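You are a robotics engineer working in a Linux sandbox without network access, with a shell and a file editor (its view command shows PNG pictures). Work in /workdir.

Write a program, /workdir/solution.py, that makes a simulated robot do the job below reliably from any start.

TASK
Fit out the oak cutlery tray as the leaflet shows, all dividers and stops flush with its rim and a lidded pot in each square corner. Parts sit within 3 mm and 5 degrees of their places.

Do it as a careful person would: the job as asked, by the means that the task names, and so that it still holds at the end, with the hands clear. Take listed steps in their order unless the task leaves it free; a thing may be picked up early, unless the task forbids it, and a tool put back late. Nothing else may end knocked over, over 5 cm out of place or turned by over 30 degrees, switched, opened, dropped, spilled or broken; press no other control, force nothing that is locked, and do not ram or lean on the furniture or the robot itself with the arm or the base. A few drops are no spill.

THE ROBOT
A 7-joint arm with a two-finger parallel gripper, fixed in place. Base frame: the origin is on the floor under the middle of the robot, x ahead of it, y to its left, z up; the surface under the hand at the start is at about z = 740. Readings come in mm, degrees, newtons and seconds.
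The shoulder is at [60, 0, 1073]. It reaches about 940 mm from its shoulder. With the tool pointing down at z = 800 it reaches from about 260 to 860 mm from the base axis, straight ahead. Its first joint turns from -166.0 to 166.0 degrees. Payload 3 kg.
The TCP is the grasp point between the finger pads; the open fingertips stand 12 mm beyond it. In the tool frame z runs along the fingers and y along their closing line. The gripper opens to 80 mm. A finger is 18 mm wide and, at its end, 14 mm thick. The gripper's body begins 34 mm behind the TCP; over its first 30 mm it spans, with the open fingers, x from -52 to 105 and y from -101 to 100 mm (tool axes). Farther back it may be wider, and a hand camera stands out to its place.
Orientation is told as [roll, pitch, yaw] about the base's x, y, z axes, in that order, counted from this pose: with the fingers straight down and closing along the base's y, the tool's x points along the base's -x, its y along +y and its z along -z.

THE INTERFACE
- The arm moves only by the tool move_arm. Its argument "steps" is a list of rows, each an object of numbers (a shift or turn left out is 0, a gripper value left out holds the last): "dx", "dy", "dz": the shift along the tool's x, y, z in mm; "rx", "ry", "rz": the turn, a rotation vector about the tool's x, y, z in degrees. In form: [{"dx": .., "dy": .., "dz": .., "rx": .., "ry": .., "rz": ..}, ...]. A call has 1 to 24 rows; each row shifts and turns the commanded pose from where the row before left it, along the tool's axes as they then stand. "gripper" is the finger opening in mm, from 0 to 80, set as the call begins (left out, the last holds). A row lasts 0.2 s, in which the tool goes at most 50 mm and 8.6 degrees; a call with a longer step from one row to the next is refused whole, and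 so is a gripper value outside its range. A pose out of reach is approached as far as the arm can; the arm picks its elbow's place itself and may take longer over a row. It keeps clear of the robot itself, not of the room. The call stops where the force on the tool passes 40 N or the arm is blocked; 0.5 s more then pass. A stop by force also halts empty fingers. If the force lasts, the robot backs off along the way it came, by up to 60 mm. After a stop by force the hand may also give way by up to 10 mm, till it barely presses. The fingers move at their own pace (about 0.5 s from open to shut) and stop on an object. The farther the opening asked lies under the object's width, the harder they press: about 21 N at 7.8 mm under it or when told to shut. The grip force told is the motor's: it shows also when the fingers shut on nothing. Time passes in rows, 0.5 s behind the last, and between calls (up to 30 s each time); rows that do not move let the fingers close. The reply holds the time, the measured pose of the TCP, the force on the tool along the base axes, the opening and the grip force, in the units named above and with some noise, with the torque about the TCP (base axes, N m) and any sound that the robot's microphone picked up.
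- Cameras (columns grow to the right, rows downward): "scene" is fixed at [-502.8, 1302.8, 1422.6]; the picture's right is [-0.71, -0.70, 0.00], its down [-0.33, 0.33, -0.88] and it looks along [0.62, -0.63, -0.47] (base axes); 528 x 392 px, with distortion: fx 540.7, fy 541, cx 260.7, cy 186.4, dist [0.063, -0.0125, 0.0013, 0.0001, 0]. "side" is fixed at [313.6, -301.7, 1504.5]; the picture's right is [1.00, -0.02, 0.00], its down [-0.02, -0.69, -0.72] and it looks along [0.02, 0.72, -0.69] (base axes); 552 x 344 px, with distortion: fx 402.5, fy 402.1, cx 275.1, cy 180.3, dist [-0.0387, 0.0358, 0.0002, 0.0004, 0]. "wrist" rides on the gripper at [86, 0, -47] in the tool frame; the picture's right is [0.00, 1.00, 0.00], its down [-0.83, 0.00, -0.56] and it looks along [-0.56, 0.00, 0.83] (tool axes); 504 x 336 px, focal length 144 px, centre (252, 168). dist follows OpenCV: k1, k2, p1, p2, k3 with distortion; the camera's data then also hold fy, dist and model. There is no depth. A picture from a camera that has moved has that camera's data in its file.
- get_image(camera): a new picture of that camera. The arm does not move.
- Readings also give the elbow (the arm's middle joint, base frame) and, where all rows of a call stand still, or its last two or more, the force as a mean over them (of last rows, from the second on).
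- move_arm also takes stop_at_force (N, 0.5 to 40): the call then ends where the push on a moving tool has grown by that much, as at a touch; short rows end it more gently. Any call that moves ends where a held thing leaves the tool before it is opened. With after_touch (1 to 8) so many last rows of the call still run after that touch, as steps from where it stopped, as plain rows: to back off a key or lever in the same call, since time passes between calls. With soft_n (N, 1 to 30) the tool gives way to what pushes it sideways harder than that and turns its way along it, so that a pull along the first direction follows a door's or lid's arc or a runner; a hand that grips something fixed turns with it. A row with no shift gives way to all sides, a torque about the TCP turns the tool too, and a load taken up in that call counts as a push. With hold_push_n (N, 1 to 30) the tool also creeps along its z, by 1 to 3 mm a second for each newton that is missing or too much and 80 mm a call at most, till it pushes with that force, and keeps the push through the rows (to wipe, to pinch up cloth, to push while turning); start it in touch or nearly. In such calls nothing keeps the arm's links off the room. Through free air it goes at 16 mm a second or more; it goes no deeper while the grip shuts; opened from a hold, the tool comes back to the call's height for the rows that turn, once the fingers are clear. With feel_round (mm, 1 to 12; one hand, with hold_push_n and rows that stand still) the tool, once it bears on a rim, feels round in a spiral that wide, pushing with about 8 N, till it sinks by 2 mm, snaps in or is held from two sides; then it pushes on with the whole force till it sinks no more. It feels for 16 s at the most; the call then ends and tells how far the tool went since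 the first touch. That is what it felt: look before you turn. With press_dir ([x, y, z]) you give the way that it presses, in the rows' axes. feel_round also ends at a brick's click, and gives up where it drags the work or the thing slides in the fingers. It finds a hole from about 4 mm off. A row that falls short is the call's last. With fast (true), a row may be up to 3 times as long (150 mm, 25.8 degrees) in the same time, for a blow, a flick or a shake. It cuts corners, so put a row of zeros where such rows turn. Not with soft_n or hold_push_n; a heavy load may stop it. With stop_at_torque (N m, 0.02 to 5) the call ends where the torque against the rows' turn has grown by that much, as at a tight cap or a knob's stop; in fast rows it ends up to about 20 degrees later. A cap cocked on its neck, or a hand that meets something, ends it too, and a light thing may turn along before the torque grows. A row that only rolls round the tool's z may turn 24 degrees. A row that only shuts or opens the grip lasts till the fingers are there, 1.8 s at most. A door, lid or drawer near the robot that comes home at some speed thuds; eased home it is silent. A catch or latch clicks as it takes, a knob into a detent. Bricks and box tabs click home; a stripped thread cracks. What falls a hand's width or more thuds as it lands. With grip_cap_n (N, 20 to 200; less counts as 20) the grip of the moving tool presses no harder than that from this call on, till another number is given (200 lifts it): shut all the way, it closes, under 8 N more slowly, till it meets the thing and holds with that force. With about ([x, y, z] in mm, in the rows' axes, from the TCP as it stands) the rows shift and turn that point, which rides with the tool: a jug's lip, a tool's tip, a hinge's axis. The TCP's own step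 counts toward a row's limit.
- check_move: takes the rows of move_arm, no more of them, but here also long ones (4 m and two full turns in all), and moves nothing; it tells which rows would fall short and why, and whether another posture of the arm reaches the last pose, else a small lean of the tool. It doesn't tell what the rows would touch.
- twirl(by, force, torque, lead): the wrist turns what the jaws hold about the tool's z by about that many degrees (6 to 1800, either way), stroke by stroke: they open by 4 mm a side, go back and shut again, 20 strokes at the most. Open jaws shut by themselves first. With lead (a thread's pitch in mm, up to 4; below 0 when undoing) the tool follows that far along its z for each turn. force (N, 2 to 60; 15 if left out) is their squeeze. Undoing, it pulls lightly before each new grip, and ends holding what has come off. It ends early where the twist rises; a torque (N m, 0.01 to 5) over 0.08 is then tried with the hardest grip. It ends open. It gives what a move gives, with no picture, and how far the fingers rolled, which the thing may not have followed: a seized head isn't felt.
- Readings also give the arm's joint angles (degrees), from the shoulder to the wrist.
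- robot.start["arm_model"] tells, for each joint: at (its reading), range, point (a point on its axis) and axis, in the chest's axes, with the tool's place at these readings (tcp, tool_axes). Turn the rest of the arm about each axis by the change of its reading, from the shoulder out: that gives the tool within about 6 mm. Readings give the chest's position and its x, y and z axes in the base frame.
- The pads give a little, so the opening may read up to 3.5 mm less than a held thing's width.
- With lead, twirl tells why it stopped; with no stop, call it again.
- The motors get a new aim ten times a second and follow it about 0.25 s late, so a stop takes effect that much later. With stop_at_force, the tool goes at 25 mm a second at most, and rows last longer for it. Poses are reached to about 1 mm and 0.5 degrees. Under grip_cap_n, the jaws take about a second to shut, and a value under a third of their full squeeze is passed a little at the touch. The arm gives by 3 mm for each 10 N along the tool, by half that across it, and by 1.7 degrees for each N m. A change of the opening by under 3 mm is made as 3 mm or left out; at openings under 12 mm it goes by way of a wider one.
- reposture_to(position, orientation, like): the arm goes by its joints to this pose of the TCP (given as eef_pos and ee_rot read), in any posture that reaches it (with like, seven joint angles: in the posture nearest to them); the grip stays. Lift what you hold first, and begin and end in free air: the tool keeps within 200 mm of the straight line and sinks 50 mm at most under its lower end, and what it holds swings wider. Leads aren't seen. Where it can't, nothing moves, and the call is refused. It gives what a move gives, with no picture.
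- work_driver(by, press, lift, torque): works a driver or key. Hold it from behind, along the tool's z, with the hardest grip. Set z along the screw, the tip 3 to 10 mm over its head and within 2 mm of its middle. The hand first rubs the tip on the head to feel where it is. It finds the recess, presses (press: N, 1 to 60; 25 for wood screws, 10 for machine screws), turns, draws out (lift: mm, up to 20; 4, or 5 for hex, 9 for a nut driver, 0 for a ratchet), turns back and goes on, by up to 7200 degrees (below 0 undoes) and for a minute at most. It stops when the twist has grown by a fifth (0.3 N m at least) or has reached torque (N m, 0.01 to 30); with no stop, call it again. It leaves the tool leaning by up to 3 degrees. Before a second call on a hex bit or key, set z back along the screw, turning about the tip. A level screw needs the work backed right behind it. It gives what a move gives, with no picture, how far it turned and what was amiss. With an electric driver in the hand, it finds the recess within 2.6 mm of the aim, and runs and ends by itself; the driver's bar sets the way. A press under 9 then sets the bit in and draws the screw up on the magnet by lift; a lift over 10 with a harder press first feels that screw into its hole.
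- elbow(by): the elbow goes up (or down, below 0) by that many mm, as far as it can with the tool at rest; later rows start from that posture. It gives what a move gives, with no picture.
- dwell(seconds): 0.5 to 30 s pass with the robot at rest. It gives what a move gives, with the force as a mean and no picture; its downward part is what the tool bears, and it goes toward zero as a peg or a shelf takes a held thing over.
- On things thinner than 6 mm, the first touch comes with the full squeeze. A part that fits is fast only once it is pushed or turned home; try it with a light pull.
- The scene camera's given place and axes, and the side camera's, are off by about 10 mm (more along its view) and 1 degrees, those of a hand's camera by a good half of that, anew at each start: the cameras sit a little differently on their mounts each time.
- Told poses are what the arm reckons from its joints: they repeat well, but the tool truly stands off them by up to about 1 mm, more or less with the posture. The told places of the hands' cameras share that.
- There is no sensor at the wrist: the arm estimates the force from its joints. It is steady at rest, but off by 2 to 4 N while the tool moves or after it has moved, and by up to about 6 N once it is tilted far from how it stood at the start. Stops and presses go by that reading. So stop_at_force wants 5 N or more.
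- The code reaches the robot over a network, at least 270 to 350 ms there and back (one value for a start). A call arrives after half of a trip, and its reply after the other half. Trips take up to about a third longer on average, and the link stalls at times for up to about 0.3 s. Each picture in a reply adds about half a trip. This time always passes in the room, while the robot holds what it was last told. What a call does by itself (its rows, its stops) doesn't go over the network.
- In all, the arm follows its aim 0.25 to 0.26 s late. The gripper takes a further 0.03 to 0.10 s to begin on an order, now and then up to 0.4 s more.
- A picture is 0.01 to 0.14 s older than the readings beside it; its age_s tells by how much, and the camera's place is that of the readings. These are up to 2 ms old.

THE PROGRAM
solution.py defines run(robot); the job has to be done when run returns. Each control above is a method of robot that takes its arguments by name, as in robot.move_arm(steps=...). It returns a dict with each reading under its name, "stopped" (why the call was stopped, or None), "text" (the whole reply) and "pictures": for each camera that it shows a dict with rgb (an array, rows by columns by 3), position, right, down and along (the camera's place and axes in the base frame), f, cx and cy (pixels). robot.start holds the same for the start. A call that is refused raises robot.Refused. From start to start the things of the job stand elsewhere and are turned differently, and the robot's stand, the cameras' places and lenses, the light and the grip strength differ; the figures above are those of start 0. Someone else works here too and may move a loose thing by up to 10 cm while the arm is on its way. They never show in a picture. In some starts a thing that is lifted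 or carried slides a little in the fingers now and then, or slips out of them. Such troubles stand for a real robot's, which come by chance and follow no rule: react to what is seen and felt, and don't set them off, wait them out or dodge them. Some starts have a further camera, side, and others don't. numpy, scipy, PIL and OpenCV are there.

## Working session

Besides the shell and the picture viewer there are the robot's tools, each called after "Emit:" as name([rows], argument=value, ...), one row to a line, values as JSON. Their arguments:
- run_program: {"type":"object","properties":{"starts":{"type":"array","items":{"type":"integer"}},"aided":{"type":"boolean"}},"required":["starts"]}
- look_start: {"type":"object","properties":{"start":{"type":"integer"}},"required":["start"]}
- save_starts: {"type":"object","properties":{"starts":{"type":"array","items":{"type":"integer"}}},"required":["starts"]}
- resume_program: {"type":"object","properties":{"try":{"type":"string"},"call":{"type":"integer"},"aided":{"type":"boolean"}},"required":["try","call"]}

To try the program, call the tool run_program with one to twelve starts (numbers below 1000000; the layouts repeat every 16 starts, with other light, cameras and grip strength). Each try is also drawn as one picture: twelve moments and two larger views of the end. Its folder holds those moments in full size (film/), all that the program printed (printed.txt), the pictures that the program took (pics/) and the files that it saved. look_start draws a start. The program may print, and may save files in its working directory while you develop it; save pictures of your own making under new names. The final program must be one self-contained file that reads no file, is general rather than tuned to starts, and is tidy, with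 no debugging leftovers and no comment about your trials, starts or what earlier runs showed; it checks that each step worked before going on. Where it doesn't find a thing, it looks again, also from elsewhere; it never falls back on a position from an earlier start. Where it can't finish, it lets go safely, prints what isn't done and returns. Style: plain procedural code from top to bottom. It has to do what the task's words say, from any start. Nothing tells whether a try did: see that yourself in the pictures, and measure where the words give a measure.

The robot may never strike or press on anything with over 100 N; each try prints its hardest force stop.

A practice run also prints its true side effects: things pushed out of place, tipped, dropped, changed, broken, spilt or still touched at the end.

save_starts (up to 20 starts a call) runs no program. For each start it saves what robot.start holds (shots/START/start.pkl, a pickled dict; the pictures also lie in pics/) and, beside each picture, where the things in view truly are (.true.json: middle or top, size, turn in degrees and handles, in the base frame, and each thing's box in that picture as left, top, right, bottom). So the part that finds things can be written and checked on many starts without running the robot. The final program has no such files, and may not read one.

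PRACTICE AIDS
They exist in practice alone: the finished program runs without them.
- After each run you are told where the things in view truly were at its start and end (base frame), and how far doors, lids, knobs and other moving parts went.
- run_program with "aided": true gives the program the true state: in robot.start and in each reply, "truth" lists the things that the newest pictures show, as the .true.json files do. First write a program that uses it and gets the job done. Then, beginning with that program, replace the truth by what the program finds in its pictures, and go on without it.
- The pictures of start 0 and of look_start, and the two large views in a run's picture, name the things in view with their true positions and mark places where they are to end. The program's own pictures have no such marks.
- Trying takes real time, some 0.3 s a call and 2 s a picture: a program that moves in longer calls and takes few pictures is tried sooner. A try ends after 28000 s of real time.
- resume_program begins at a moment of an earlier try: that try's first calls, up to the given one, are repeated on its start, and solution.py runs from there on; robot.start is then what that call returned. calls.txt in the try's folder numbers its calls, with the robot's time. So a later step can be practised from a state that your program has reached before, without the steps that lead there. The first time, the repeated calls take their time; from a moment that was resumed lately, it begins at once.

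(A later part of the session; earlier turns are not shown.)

```bash
cd /workdir/dev; grep -v 'locate' /workdir/runs/030_start73/dev.txt | grep -A42 'plan stop' | grep -v 'stopped\|settle' | cut -c1-150 | head -60; echo;  grep -v 'locate' /workdir/runs/030_start77/dev.txt | grep -A48 'plan cross' | grep -v 'stopped\|fits' | cut -c1-150
```

```text
493s c261 plan stop 198 [2 2 5 5 5 5 7 7]
499s c264 pre-grasp stop 63 0.65 [-0.15 -0.93 0.06 0.00 0.01 -0.60]
504s c266 gripped 8.00 8.00 [0.24 -0.15 -0.09 0.16 0.12 -0.03] [0.00 0.00 0.00 0.00 0.00 0.00]
529s c278    tray 0.62 [-0.34 0.39 0.38 -0.05 -0.11 0.07]
529s c278    fits [[0.65 [-0.81 0.12 0.51]] [0.67 [-3.32 1.12 1.23]]]
529s c278 hover stop 66 0.67 [-3.32 -0.63 1.12 -0.05 1.23 -0.36] 0.00 0
543s c288    fits [[0.73 [0.17 -0.07 -0.18]] [0.69 [0.14 -0.06 -0.17]]]
543s c288 down 67 0.73 [1.30 -1.40 1.30] 33.00 [44.67 44.68 44.99 45.00]
555s c298    tray 0.62 [0.18 -0.17 0.18 -0.06 -0.03 -0.13]
555s c298    fits [[0.65 [-0.39 0.15 0.13]] [0.61 [-0.39 0.15 0.13]]]
555s c298 hover stop 70 0.65 [-0.39 -0.02 0.15 -0.03 0.13 0.04] 0.00 0
561s c302    fits [[0.65 [0.08 -0.00 -0.11]] [0.61 [0.07 -0.00 -0.11]]]
561s c302 down 71 0.65 [0.10 0.00 -1.10] 33.00 [45.41 45.42 45.40 45.41]
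572s c312    tray 0.62 [-0.16 0.23 0.45 -0.03 -0.20 0.10]
572s c312    fits [[0.66 [-0.54 0.22 0.20]] [0.62 [-0.46 0.18 0.15]]]
572s c312 hover stop 74 0.66 [-0.54 0.04 0.22 0.02 0.20 0.02] 0.50 0
578s c316    fits [[0.67 [0.38 0.10 -0.57]] [0.62 [0.23 0.15 -0.53]]]
578s c316 down 75 0.67 [-0.20 -1.30 -1.50] 33.00 [45.26 45.28 45.86 45.87]
590s c326    tray 0.62 [-0.06 0.08 0.70 -0.05 -0.25 0.04]
590s c326    fits [[0.68 [2.72 -1.06 -0.80]] [0.64 [2.82 -1.09 -0.83]]]
590s c326 hover stop 78 0.68 [2.72 -0.27 -1.06 -0.20 -0.80 -0.02] -0.50 0
604s c336    fits [[0.73 [0.07 -0.07 0.03]] [0.69 [0.06 -0.07 0.03]]]
604s c336 down 79 0.73 [0.10 0.30 -0.70] 33.00 [33.03 33.02 33.19 33.19]
609s c339    fits [[0.69 [0.37 0.39 -0.76]] [0.77 [3.18 -1.69 -5.59]]]
609s c339 down 80 0.77 [-0.90 1.30 -0.10] 1.00 [-3.60 -3.62 2.86 2.84]
629s c348    tray 0.65 [0.06 -0.64 0.20 -0.13 -0.09 -0.10]
629s c348 seated stop 82 [0.65 0.60] [0.17 0.19 0.12 0.14] True
629s c348 plan stop 156 [1 1 4 4 4 5 7 7]
636s c351 pre-grasp stop 83 0.72 [0.16 -0.91 0.00 -0.02 0.02 -0.96]
641s c353 gripped 8.00 8.00 [-0.10 -0.05 -0.25 0.01 0.07 -0.10] [0.00 0.00 0.00 0.00 0.00 0.00]
666s c365    tray 0.59 [-0.12 0.57 -0.30 -0.28 -0.14 0.19]
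666s c365    fits [[0.63 [-0.45 0.61 -0.19]] [0.57 [-2.42 2.24 -0.38]]]
666s c365 hover stop 86 0.63 [-0.45 -0.58 0.61 0.39 -0.19 -0.04] 0.00 0
672s c369    fits [[0.66 [0.07 -0.07 0.02]] [0.62 [0.07 -0.07 0.02]]]
672s c369 down 87 0.66 [-0.20 -1.80 -1.20] 33.00 [32.74 32.75 32.61 32.62]
677s c372    fits [[0.61 [0.38 0.57 -1.09]] [0.56 [0.39 0.55 -1.11]]]
677s c372 down 88 0.61 [-0.90 -0.30 -0.40] 1.00 [1.09 1.10 2.20 2.21]
697s c381    tray 0.61 [0.23 0.06 0.32 0.27 -0.17 -0.07]
697s c381 seated stop 90 [0.58 0.53] [0.34 0.37 -0.06 -0.03] True
697s c381 plan pot 156 [0 1 2 3 3 3 4 4]
703s c384 pre-grasp pot 91 0.65 [0.25 0.49 -0.10 -0.15 -0.00 0.19]
709s c386 gripped 55.30 56.00 [-0.34 0.24 0.49 -0.10 -0.18 0.07] [0.00 0.00 0.00 0.00 0.00 0.00]
726s c397    tray 0.67 [0.06 0.09 0.38 -0.06 0.02 -0.06]
726s c397    fits [[0.68 [0.65 0.81 0.31]] [0.64 [0.65 0.81 0.31]]]
726s c397 hover pot 94 0.68 [0.65 -0.31 0.81 -0.29 0.31 0.09] 0.00 0
736s c403    fits [[0.66 [0.04 -0.00 -0.04]] [0.62 [0.03 -0.02 -0.02]]]
736s c403 down 95 0.66 [-0.60 0.30 -0.40] 33.00 [32.97 33.09 33.06 33.18]
740s c406    fits [[0.67 [0.02 0.01 -0.02]] [0.63 [0.04 0.01 -0.03]]]
740s c406 down 96 0.67 [-1.40 -1.10 -0.80] 7.30 [6.76 6.91 6.87 7.02]
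757s c415    tray 0.64 [-0.18 -0.02 -0.27 0.02 0.13 0.13]
757s c415 seated pot 98 [0.72 0.68] [0.76 0.63 0.88 0.75] True
757s c415 plan pot 180 [0 1 1 3 3 3 4 4]
768s c419 pre-grasp pot 99 0.63 [0.27 0.15 -0.77 -0.07 -0.02 0.43]
773s c421 gripped 55.30 56.00 [0.78 0.60 0.54 0.08 0.02 0.42] [0.00 0.00 0.00 0.00 0.00 0.00]
790s c432    tray 0.60 [0.72 -0.20 -0.19 0.14 0.27 -0.00]
790s c432    fits [[0.64 [0.81 0.53 0.06]] [0.60 [0.81 0.52 0.06]]]
790s c432 hover pot 102 0.64 [0.81 0.33 0.53 0.16 0.06 0.18] 0.00 0
810s c446    fits [[0.63 [-0.00 0.00 -0.02]] [0.58 [-0.03 -0.05 0.01]]]
810s c446 down 103 0.63 [-0.90 -0.50 -0.10] 33.00 [33.51 33.29 33.54 33.33]
815s c449    fits [[0.65 [0.07 -0.04 -0.12]] [0.61 [0.01 -0.11 -0.09]]]

126s c69 plan cross 468 [0 2 3 4 5 5 6 7]
144s c72 pre-grasp cross 23 0.49 [-0.69 0.01 -0.09 -0.09 -0.04 0.07]
149s c74 gripped 8.20 8.00 [0.30 -0.26 0.40 0.10 0.31 0.03] [0.00 0.00 0.00 0.00 0.00 0.00]
166s c85    tray 0.50 [0.02 0.44 -0.11 0.06 -0.12 0.07]
166s c85 hover cross 26 0.42 [-0.22 0.20 -0.42 0.26 -0.05 0.10] 0.00 0
176s c90 settle 2 [0.04 0.23 0.61]
178s c93 down 27 0.40 [-2.30 -0.50 3.50] 33.00 [41.94 41.95 43.31 43.33]
189s c103    tray 0.52 [-0.04 -0.15 -0.01 0.17 -0.16 -0.09]
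189s c103 hover cross 30 0.41 [0.04 0.02 -0.01 0.01 -0.02 0.00] 0.00 0
210s c118 settle 7 [0.05 0.14 0.46]
213s c121 down 31 0.42 [1.40 -2.40 1.40] 33.00 [28.08 28.04 38.46 38.43]
224s c131    tray 0.50 [0.05 0.12 0.01 0.09 -0.11 0.02]
224s c131 hover cross 34 0.40 [0.84 -0.06 0.78 -0.01 -1.20 -0.02] -0.50 0
239s c140 settle 4 [0.06 0.15 0.60]
242s c143 down 35 0.44 [-1.10 -0.10 2.50] 33.00 [28.83 28.79 38.45 38.41]
253s c153    tray 0.50 [0.01 -0.09 0.06 0.14 -0.15 -0.01]
253s c153 hover cross 38 0.43 [0.93 -0.03 0.80 0.18 -1.30 -0.06] 0.50 0
258s c154 settle 0 [0.17 0.21 0.42]
261s c157 down 39 0.46 [1.10 -2.50 2.20] 33.00 [29.48 29.46 38.11 38.09]
272s c167    tray 0.52 [-0.15 0.29 0.14 0.19 -0.03 0.02]
272s c167 hover cross 42 0.44 [0.89 0.33 0.84 0.20 -1.29 0.16] -0.00 0.60
281s c172 settle 2 [0.01 0.07 0.68]
284s c175 down 43 0.47 [1.30 -0.90 2.00] 33.00 [31.52 31.52 33.36 33.37]
289s c178 down 44 0.50 [-0.40 -1.10 1.70] 1.00 [-0.04 -0.03 1.95 1.96]
308s c187    tray 0.55 [-0.31 0.21 0.05 0.07 -0.00 -0.01]
308s c187 seated cross 46 [0.57 0.52] [0.16 0.22 -0.21 -0.15] True
308s c187 plan plain 450 [1 4 4 7 7 7 7 8]
315s c190 pre-grasp plain 47 0.53 [-0.78 -0.57 -0.09 -0.11 -0.01 -0.32]
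320s c192 gripped 8.20 8.00 [0.14 0.40 0.20 0.05 -0.03 -0.23] [0.00 0.00 0.00 0.00 0.00 0.00]
332s c202    tray 0.50 [0.47 -0.80 0.38 0.25 0.05 -0.01]
332s c202 hover plain 50 0.58 [-0.66 0.03 0.62 0.05 0.43 0.03] 0.00 0
348s c213 settle 5 [0.05 0.22 0.65]
351s c216 down 51 0.59 [-0.50 0.00 1.30] 33.00 [32.88 32.85 33.46 33.43]
356s c219 down 52 0.66 [-0.10 -0.10 0.70] 1.00 [0.96 0.93 3.57 3.54]
```

```bash
cd /workdir/dev; ls -la; wc -l [a-h]_*.py; cat build.py
```

```text
total 23292
drwxr-xr-x  4 agent agent    4096 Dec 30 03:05 .
drwxr-xr-x 13 agent agent    4096 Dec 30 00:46 ..
-rw-r--r--  1 agent agent 1929817 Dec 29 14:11 a.png
-rw-r--r--  1 agent agent    7348 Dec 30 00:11 a_geometry.py
-rw-r--r--  1 agent agent 1573173 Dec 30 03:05 b.png
-rw-r--r--  1 agent agent 2264535 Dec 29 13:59 b0.png
-rw-r--r--  1 agent agent 2313509 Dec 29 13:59 b1.png
-rw-r--r--  1 agent agent 2289078 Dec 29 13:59 b2.png
-rw-r--r--  1 agent agent    9095 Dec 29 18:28 b_edges.py
-rw-r--r--  1 agent agent    3075 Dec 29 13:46 ba0.py
-rw-r--r--  1 agent agent    1876 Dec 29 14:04 ba1.py
-rw-r--r--  1 agent agent     982 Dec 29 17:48 bench.py
-rw-r--r--  1 agent agent     332 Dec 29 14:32 build.py
-rw-r--r--  1 agent agent   11192 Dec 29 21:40 c_find.py
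-rw-r--r--  1 agent agent    1518 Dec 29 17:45 cache.py
-rw-r--r--  1 agent agent    5306 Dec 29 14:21 cal.pkl
-rw-r--r--  1 agent agent     789 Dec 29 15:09 calls.py
drwxr-xr-x  2 agent agent    4096 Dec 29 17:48 cases
-rw-r--r--  1 agent agent    1698 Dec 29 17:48 cases.py
-rw-r--r--  1 agent agent    9373 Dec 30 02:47 d_arm.py
-rw-r--r--  1 agent agent    3514 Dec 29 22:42 dry.py
-rw-r--r--  1 agent agent   12299 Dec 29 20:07 e1.py
-rw-r--r--  1 agent agent    2134 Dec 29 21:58 e10.py
-rw-r--r--  1 agent agent    5358 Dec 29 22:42 e11.py
-rw-r--r--  1 agent agent     913 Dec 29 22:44 e12.py
-rw-r--r--  1 agent agent    6278 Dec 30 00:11 e13.py
-rw-r--r--  1 agent agent     869 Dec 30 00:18 e14.py
-rw-r--r--  1 agent agent    4834 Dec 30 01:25 e15.py
-rw-r--r--  1 agent agent   11864 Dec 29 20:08 e2.py
-rw-r--r--  1 agent agent    1040 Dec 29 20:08 e3.py
-rw-r--r--  1 agent agent     749 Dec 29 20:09 e4.py
-rw-r--r--  1 agent agent    4103 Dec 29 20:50 e5.py
-rw-r--r--  1 agent agent    1000 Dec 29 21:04 e6.py
-rw-r--r--  1 agent agent    2622 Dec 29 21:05 e7.py
-rw-r--r--  1 agent agent    1681 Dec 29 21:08 e8.py
-rw-r--r--  1 agent agent     402 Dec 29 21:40 e9.py
-rw-r--r--  1 agent agent    5584 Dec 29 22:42 e_survey.py
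-rw-r--r--  1 agent agent     406 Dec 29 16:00 ed.py
-rw-r--r--  1 agent agent   16205 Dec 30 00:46 f_again.py
-rw-r--r--  1 agent agent   20338 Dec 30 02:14 g_plan.py
-rw-r--r--  1 agent agent   17006 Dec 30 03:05 h_task.py
-rw-r--r--  1 agent agent    1412 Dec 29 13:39 head.py
-rw-r--r--  1 agent agent    2153 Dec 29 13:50 head2.py
-rw-r--r--  1 agent agent     287 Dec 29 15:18 ik.py
-rw-r--r--  1 agent agent    2154 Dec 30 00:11 lb.py
-rw-r--r--  1 agent agent     278 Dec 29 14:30 m10.pkl
-rw-r--r--  1 agent agent 2431519 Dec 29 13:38 m_scene0.png
-rw-r--r--  1 agent agent 2340669 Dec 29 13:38 m_scene1.png
-rw-r--r--  1 agent agent 2306294 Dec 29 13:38 m_side0.png
-rw-r--r--  1 agent agent 2178791 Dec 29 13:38 m_side1.png
-rw-r--r--  1 agent agent 1830385 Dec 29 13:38 m_wrist0.png
-rw-r--r--  1 agent agent 1929783 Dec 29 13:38 m_wrist1.png
-rw-r--r--  1 agent agent     762 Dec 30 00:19 o1.txt
-rw-r--r--  1 agent agent    2666 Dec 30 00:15 o2.txt
-rw-r--r--  1 agent agent     288 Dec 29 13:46 p0.npy
-rw-r--r--  1 agent agent     412 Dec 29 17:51 show.py
-rwxr-xr-x  1 agent agent     417 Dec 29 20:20 show_run.sh
drwxr-xr-x  2 agent agent    4096 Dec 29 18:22 stuck
-rw-r--r--  1 agent agent     930 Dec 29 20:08 t.py
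-rw-r--r--  1 agent agent     518 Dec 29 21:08 t10.py
-rw-r--r--  1 agent agent     769 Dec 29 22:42 t11.py
-rw-r--r--  1 agent agent     359 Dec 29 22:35 t12.py
-rw-r--r--  1 agent agent     626 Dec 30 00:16 t13.py
-rw-r--r--  1 agent agent    1408 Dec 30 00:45 t14.py
-rw-r--r--  1 agent agent     687 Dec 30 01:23 t15.py
-rw-r--r--  1 agent agent     387 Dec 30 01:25 t16.py
-rw-r--r--  1 agent agent     941 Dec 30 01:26 t17.py
-rw-r--r--  1 agent agent     794 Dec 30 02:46 t18.py
-rw-r--r--  1 agent agent     504 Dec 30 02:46 t19.py
-rw-r--r--  1 agent agent     860 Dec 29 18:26 t2.py
-rw-r--r--  1 agent agent     512 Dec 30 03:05 t20.py
-rw-r--r--  1 agent agent     668 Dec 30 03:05 t21.py
-rw-r--r--  1 agent agent     479 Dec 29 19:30 t3.py
-rw-r--r--  1 agent agent    1131 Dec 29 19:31 t4.py
-rw-r--r--  1 agent agent     490 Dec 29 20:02 t5.py
-rw-r--r--  1 agent agent    1032 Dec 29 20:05 t6.py
-rw-r--r--  1 agent agent    1500 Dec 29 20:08 t7.py
-rw-r--r--  1 agent agent     712 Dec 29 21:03 t8.py
-rw-r--r--  1 agent agent     698 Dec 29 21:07 t9.py
-rw-r--r--  1 agent agent    1325 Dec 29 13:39 tab.py
-rw-r--r--  1 agent agent     674 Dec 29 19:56 tr.py
-rw-r--r--  1 agent agent    5593 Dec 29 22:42 util.py
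-rw-r--r--  1 agent agent     132 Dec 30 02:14 verdict.py
-rw-r--r--  1 agent agent    4186 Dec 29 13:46 vis.py
-rw-r--r--  1 agent agent    4616 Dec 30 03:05 z_dev.py
-rw-r--r--  1 agent agent     535 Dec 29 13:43 zoom.py
  202 a_geometry.py
  170 b_edges.py
  235 c_find.py
  199 d_arm.py
  102 e_survey.py
  283 f_again.py
  361 g_plan.py
  353 h_task.py
 1905 total
import glob,sys,re
src=''.join(open(f).read() for f in sorted(glob.glob('/workdir/dev/[a-h]_*.py')))
if 'final' in sys.argv: src=''.join(l for l in src.splitlines(True) if not l.rstrip().endswith('#D'))
else: src+=open('/workdir/dev/z_dev.py').read()
open('/workdir/solution.py','w').write(src)
print(len(src.splitlines()),'lines')
```

```bash
cd /workdir/dev; cat a_geometry.py b_edges.py
```

```text
"""Fits out the cutlery tray: dividers, lane stops, pots and lids, in the leaflet's order.

Every part is a model of boxes whose edges are matched to the hand camera's pictures.
Lengths are in mm, angles in degrees, poses are 4 x 4 matrices.
"""
import functools
import itertools

import cv2
import numpy as np
from numpy.linalg import inv, norm
from scipy.optimize import least_squares
from scipy.spatial.transform import Rotation

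# ---------------------------------------------------------------- geometry

FINGERS_DOWN = np.diag([-1.0, 1.0, -1.0, 1.0])


def shift(x=0.0, y=0.0, z=0.0):
    pose = np.eye(4)
    pose[:3, 3] = x, y, z
    return pose


def turn(x=0.0, y=0.0, z=0.0):
    pose = np.eye(4)
    pose[:3, :3] = Rotation.from_rotvec([x, y, z], degrees=True).as_matrix()
    return pose


def as_pose(step):
    return shift(*step[:3]) @ turn(*step[3:])


def as_step(pose):
    return np.r_[pose[:3, 3], Rotation.from_matrix(pose[:3, :3]).as_rotvec(degrees=True)]


def carry(pose, points):
    return np.asarray(points, float) @ pose[:3, :3].T + pose[:3, 3]


def heading(pose):
    """The turn about the vertical, judged by the y axis."""
    return np.degrees(np.arctan2(-pose[0, 1], pose[1, 1]))


def lean(pose):
    return np.degrees(np.arccos(min(1.0, abs(pose[2, 2]))))


def wrap(angle, period=360.0):
    return (angle + period / 2) % period - period / 2


def lattice(*axes):
    return np.stack(np.meshgrid(*axes, indexing="ij"), -1).reshape(-1, len(axes))


def span(half, step):
    count = int(half / step + 1e-6)
    return np.arange(-count, count + 1) * step


# ---------------------------------------------------------------- the kit
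# A part's origin is the middle of its underside; a plank's x runs along it.
# The tray's x runs along its long side, and its square corners lie toward +y.

TABLE = 740.0
RIM, FLOOR, PLANK, SLOT = 50.0, 6.0, 44.0, 4.4
LANES = (-98.4, -32.8, 32.8, 98.4)
CROSS_Y, STOP_Y = 68.4, -35.0
POT, LID_PLUG, LID_PLATE, LID_TOP, KNOB = 56.0, 7.0, 12.2, 26.5, 13.0
RACK_LIFT, RACK_TOP, CROSS_FEET = 4.0, 19.0, (-106, 33)
LONG = ("plain", "left", "right")
HALF_LENGTH = {"cross": 164.5, "plain": 134.5, "left": 134.5, "right": 134.5, "stop": 32.3}


def box(x0, x1, y0, y1, z0, z1):
    return [[min(x0, x1), min(y0, y1), z0], [max(x0, x1), max(y0, y1), z1]]


def between_slots(half, slots):
    ends = [-half] + [s + side * SLOT for s in sorted(slots) for side in (-1, 1)] + [half]
    return list(zip(ends[::2], ends[1::2]))


def tray_boxes():
    boxes = [box(-165, 165, -135, 135, 0, FLOOR)]
    for s in (-1, 1):
        boxes += [box(-171, 171, 135 * s, 141 * s, 0, RIM), box(165 * s, 171 * s, -135, 135, 0, RIM)]
        boxes += [box(a, b, 130 * s, 135 * s, FLOOR, RIM) for a, b in between_slots(165, LANES)]
        boxes += [box(160 * s, 165 * s, a, b, FLOOR, RIM) for a, b in between_slots(130, (STOP_Y, CROSS_Y))]
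    return boxes


def cross_boxes():
    half = HALF_LENGTH["cross"]
    return [box(-half, half, -4, 4, 0, 22)] + [box(a, b, -4, 4, 22, PLANK) for a, b in between_slots(half, LANES)]


def long_boxes(groove_side):
    half, boxes = HALF_LENGTH["plain"], []
    for a, b in between_slots(half, (STOP_Y, CROSS_Y) if groove_side else (CROSS_Y,)):
        boxes.append(box(a, b, -4, 4, 0, PLANK))
    boxes.append(box(CROSS_Y - SLOT, CROSS_Y + SLOT, -4, 4, 22, PLANK))
    if groove_side:
        boxes.append(box(STOP_Y - SLOT, STOP_Y + SLOT, -4 * groove_side, groove_side, 0, PLANK))
    return boxes


def pot_boxes():
    walls = [box(-28, 28, 23 * s, 28 * s, 0, POT) for s in (-1, 1)]
    walls += [box(23 * s, 28 * s, -23, 23, 0, POT) for s in (-1, 1)]
    return walls + [box(-23, 23, -23, 23, 0, 5)]


def rack_boxes(feet, length, width):
    """The slotted feet that a divider or stop stands in at the start."""
    boxes = [box(x - length / 2, x + length / 2, 5 * s, width / 2 * s, 0, RACK_TOP) for x in feet for s in (-1, 1)]
    return boxes + [box(x - length / 2, x + length / 2, -5, 5, 0, RACK_LIFT) for x in feet]


def within(boxes, points):
    points = points[:, None]
    return ((points > boxes[:, 0]) & (points < boxes[:, 1])).all(2).any(1)


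def make_shape(boxes, bevel, plain_boxes=()):
    """Samples the convex edges of a union of boxes. plain_boxes only hide things."""
    boxes, axes, rows = np.array(boxes, float), np.eye(3), []
    for corners, k, i, j in itertools.product(boxes, range(3), (0, 1), (0, 1)):
        a, b = (k + 1) % 3, (k + 2) % 3
        out_a, out_b = axes[a] * (2 * i - 1), axes[b] * (2 * j - 1)
        along = np.arange(corners[0, k] + 0.5, corners[1, k])
        points = along[:, None] * axes[k] + corners[i, a] * axes[a] + corners[j, b] * axes[b]
        convex = np.ones(len(points), bool)
        for p, q in ((1, 1), (1, -1), (-1, 1)):
            convex &= ~within(boxes, points + 0.1 * (p * out_a + q * out_b))
        for run in np.split(np.arange(len(points)), np.flatnonzero(np.diff(convex)) + 1):
            if convex[run[0]]:
                to_end = np.minimum(run - run[0], run[-1] - run) + 0.5
                rest = np.tile(np.r_[axes[k], out_a, out_b, len(rows)], (len(run), 1))
                rows.append(np.c_[points[run], to_end, rest])
    table = np.concatenate(rows)
    return {"boxes": np.array([*boxes, *plain_boxes], float), "bevel": bevel, "point": table[:, :3],
            "to_end": table[:, 3], "along": table[:, 4:7], "face_a": table[:, 7:10],
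            "face_b": table[:, 10:13], "edge": table[:, 13].astype(int)}


SHAPES = {
    "tray": make_shape(tray_boxes(), 1.0),
    "cross": make_shape(cross_boxes(), 1.2),
    "plain": make_shape(long_boxes(0), 1.2),
    "left": make_shape(long_boxes(1), 1.2),
    "right": make_shape(long_boxes(-1), 1.2),
    "stop": make_shape([box(-HALF_LENGTH["stop"], HALF_LENGTH["stop"], -4, 4, 0, PLANK)], 1.2),
    "pot": make_shape(pot_boxes(), 1.5),
    "lid": make_shape([box(-28, 28, -28, 28, LID_PLUG, LID_PLATE), box(-22.5, 22.5, -22.5, 22.5, 0, LID_PLUG)], 1.4,
                      [box(-6.5, 6.5, -6.5, 6.5, LID_PLATE, LID_TOP)]),
    "cross rack": make_shape(rack_boxes(CROSS_FEET, 14, 38), 1.0),
    "plain rack": make_shape(rack_boxes((-78, 61), 14, 46), 1.0),
    "stop rack": make_shape(rack_boxes((0,), 26, 28), 1.0),
}


def bounds(kind):
    boxes = SHAPES[kind]["boxes"]
    return np.array([boxes[:, 0].min(0), boxes[:, 1].max(0)])


def extent(kind):
    return bounds(kind)[1] - bounds(kind)[0]


def is_long(kind):
    return kind == "cross" or kind in LONG


def corners(block):
    return lattice(*np.array(block).T)


def foot(part):
    """The corners of the part's underside, in its own frame."""
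    return corners(bounds(part["kind"]))[::2]


def hand_boxes(opening):
    """The gripper's body and the fingers, in the tool frame."""
    boxes, w = [box(-52, 26, -101, 101, -64, -33)], opening / 2
    for s in (-1, 1):
        boxes += [box(-9, 9, s * w, s * (w + 14), -10, 12), box(-9, 9, s * (w + 4), s * (w + 18), -15, -8),
                  box(-11, 11, s * (w + 4), s * (w + 21), -20, -14), box(-12, 12, s * (w + 7), s * (w + 29), -34, -18)]
    return np.array(boxes, float)


def new_thing(kind, pose, on="table"):
    """The pose is in the frame of what the thing is on: "table" (the base frame), "tray" or "hand"."""
    return {"kind": kind, "pose": pose, "on": on, "lost": False, "failed grips": []}


# ---------------------------------------------------------------- matching edges to pictures

state = {"mount": np.eye(4), "table colour": np.zeros(2), "things": [], "palettes": {},
         "random": np.random.default_rng(0)}


def make_view(picture, tool=None, opening=None):
    told = np.eye(4)
    u, _, v = np.linalg.svd(np.stack([picture["right"], picture["down"], picture["along"]], 1))
    told[:3, :3], told[:3, 3] = u @ v, picture["position"]
    return {"rgb": cv2.GaussianBlur(picture["rgb"].astype(np.float32), (0, 0), 0.5), "told": told,
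            "tool": tool, "opening": opening, "dist": picture.get("dist"),
            "focal": np.array([picture["f"], picture.get("fy", picture["f"])]),
            "centre": np.array([picture["cx"], picture["cy"]]) - 0.5}


def camera(view):
    return view["told"] if view["tool"] is None else view["told"] @ state["mount"]


def placed(thing, tool=None):
    """The thing's pose in the base frame."""
    if thing["on"] == "table":
        return thing["pose"]
    return (tool if thing["on"] == "hand" else state["tray"]["pose"]) @ thing["pose"]


def known(*but):
    """The things whose places are known."""
    return [thing for thing in state["things"] if not thing["lost"] and not any(thing is other for other in but)]


def pixels(view, points, margin=3):
    """Projects points given in the camera's frame; also tells which fall in the picture."""
    xy = points[:, :2] / np.maximum(points[:, 2:], 1.0)
    if view["dist"] is not None:
        k1, k2, p1, p2, k3 = view["dist"]
        r2 = np.minimum((xy ** 2).sum(1, keepdims=True), 1.0)
        xy = xy * (1 + r2 * (k1 + r2 * (k2 + r2 * k3)) + 2 * xy @ [[p2], [p1]]) + r2 * [p2, p1]
    uv = xy * view["focal"] + view["centre"]
    size = np.array(view["rgb"].shape[1::-1])
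    return uv, (points[:, 2] > 5) & ((uv > margin) & (uv < size - 1 - margin)).all(1)


def sample(image, uv, method=cv2.INTER_LINEAR):
    flat = np.clip(uv.reshape(-1, 2), -1e4, 1e4).astype(np.float32)
    padded = np.resize(flat, (len(flat) // 1024 + 1, 1024, 2))
    values = cv2.remap(image, padded, None, method, borderMode=cv2.BORDER_REPLICATE)
    return values.reshape(-1, *image.shape[2:])[:len(flat)].reshape(*uv.shape[:-1], *image.shape[2:])


def first_hit(pose, boxes, eye, points, margin):
    """Where the sights from the eye (0) through the points (1) first meet the boxes, grown by margin."""
    start = carry(inv(pose), eye)
    ray = carry(inv(pose), points) - start
    ray = 1 / np.where(np.abs(ray) < 1e-9, 1e-9, ray)[:, None]
    a, b = (boxes[:, 0] - margin - start) * ray, (boxes[:, 1] + margin - start) * ray
    enter, leave = np.minimum(a, b).max(2), np.maximum(a, b).min(2)
    return np.where((enter < leave) & (leave > 0), enter, np.inf).min(1)


def hidden(view, points, others, hand_margin):
    """Whether the hand or one of the other things hides these points of the base frame."""
    eye, result = camera(view)[:3, 3], np.zeros(len(points), bool)
    if view["tool"] is not None:
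        result |= first_hit(view["tool"], hand_boxes(view["opening"]), eye, points, hand_margin) < 1
    for other in others:
        margin = 0.8 if other["on"] == "hand" else -0.3
        result |= first_hit(placed(other, view["tool"]), SHAPES[other["kind"]]["boxes"], eye, points, margin) < 1
    return result


def outline(thing, view):
    """The thing's visible edge points: pixel, normal, and how they move with thing and camera."""
    shape, pose = SHAPES[thing["kind"]], placed(thing, view["tool"])
    to_camera = inv(camera(view)) @ pose
    point, face_a, face_b, bevel = shape["point"], shape["face_a"], shape["face_b"], shape["bevel"]
    uv, inside = pixels(view, carry(to_camera, point))
    tangent = pixels(view, carry(to_camera, point + shape["along"]))[0] - uv
    length = np.maximum(norm(tangent, axis=1), 1e-6)
    normal = (tangent / length[:, None]) @ [[0, 1], [-1, 0]]
    see_a, see_b = (((inv(to_camera)[:3, 3] - point) * face).sum(1) for face in (face_a, face_b))
    keep = inside & ((see_a > 0) | (see_b > 0)) & (shape["to_end"] * length > 2.5)
    keep = np.flatnonzero(keep & (np.diff(np.floor(np.cumsum(length * keep) / 4), prepend=-1) > 0))
    world, others = carry(pose, point[keep]), known(thing)
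    keep = keep[(first_hit(pose, shape["boxes"], camera(view)[:3, 3], world, -0.05) >= 1)
                & ~hidden(view, world, others, 1.0 if thing["on"] == "hand" else 3.0)]

    # A bevel that looks wide gives two lines; a narrow one gives one, in its middle or on the contour.
    across = pixels(view, carry(to_camera, point + bevel * (face_a - face_b)))[0] - uv
    width = np.abs((across * normal).sum(1)) * (see_a + see_b > 0)
    double, single = keep[width[keep] > 2.6], keep[width[keep] <= 2.6]
    crease = (see_a[single] > 0) & (see_b[single] > 0)
    share = np.r_[np.where(crease, 0.5, np.abs(see_a[single]) > np.abs(see_b[single])), 0 * double, 0 * double + 1]
    spread = np.hypot(0.25, np.r_[np.where(crease, 0.4, 0.2) * width[single], 0 * double, 0 * double])
    keep = np.r_[single, double, double]
    point = point[keep] - bevel * (share[:, None] * face_a[keep] + (1 - share[:, None]) * face_b[keep])

    q, normal, edge = carry(to_camera, point), normal[keep], shape["edge"][keep]
    slope = np.c_[normal, -(normal * q[:, :2]).sum(1) / q[:, 2]] * view["focal"][0] / q[:, 2:]
    local = slope @ to_camera[:3, :3]
    return {"uv": pixels(view, q)[0], "normal": normal, "point": point, "spread": spread,
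            "sigma": spread * np.sqrt(np.maximum(np.bincount(edge)[edge] / 6, 1)),
            "by_thing": np.c_[local, np.radians(np.cross(point, local))],
            "by_camera": -np.c_[slope, np.radians(np.cross(q, slope))]}


def contrast(view, line, reach):
    """The strength of the colour step across each edge point, at offsets half a pixel apart."""
    across = span(reach + 0.5, 0.5)[None, :, None, None] * line["normal"][:, None, None]
    along = span(2, 1)[None, None, :, None] * (line["normal"] @ [[0, 1], [-1, 0]])[:, None, None]
    colours = sample(view["rgb"], line["uv"][:, None, None] + across + along, cv2.INTER_CUBIC).mean(2)
    return norm(colours[:, 2:] - colours[:, :-2], axis=2)


def nearest_edges(view, line, reach):
    """For each edge point the offset to the likeliest edge of the picture, and that edge's strength."""
    strength, offsets = contrast(view, line, reach + 0.5), span(reach, 0.5)
    before, middle, after = strength[:, :-2], strength[:, 1:-1], strength[:, 2:]
    peaks = np.where((middle >= before) & (middle > after), middle, 0)
    best = np.arange(len(peaks)), (peaks * np.exp(-(offsets / reach) ** 2)).argmax(1)
    bend = np.minimum(before[best] - 2 * middle[best] + after[best], -1e-6)
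    return offsets[best[1]] + np.clip(0.25 * (before[best] - after[best]) / bend, -0.5, 0.5), peaks[best]


def search(thing, views, steps):
    """Tries small steps of the thing; gives the one whose edges stand out most."""
    score = np.zeros(len(steps))
    for view in views:
        line = outline(thing, view)
        if len(line["uv"]):
            offsets = line["by_thing"].astype(np.float32) @ steps.T.astype(np.float32)
            reach = np.ceil(min(np.abs(offsets).max(), 60)) + 1
            strength = contrast(view, line, reach)
            strength = cv2.blur(strength / (strength + 12), (3, 1))
            index = np.clip(np.rint(2 * (offsets + reach)).astype(int), 0, strength.shape[1] - 1)
            score += np.take_along_axis(strength, index, 1).sum(0)
    return steps[score.argmax()]


def equations(thing, view, reach):
    """Weighted linear equations that pull the thing's edges onto those of the picture."""
    line = outline(thing, view)
    if not len(line["uv"]):
        return np.zeros((0, 6)), np.zeros((0, 6)), np.zeros(0), np.zeros(0)
    offset, strength = nearest_edges(view, line, reach)
    trust = strength ** 2 / (strength ** 2 + 8 ** 2) / (1 + (offset / np.hypot(line["spread"], reach / 4)) ** 2)
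    weight = np.sqrt(trust) / line["sigma"]
    support = strength / (strength + 8) * np.exp(-(offset / (0.5 + line["spread"])) ** 2)
    return line["by_thing"] * weight[:, None], line["by_camera"] * weight[:, None], offset * weight, support


def parent_axes(thing):
    """Turns a small step along the thing's own axes into one along the axes of what it is on."""
    return np.kron(np.eye(2), thing["pose"][:3, :3])


def refine(thing, views, sigma, reaches=(2.5, 2, 2, 2)):
    """Moves the thing onto its edges; gives how well the pictures bear them out (0 to 1).

    sigma is how far it may be off, along and about the axes of what it is on.
    """
    prior, moved, support = np.diag(1 / np.array(sigma, float)) @ parent_axes(thing), np.zeros(6), []
    for reach in reaches:
        by_thing, _, offset, support = map(np.concatenate, zip(*[equations(thing, v, reach) for v in views]))
        step = np.linalg.lstsq(np.r_[by_thing, prior], np.r_[offset, -prior @ moved], rcond=None)[0]
        thing["pose"], moved = thing["pose"] @ as_pose(step), moved + step
    return support.sum() / max(len(support), 15)
```

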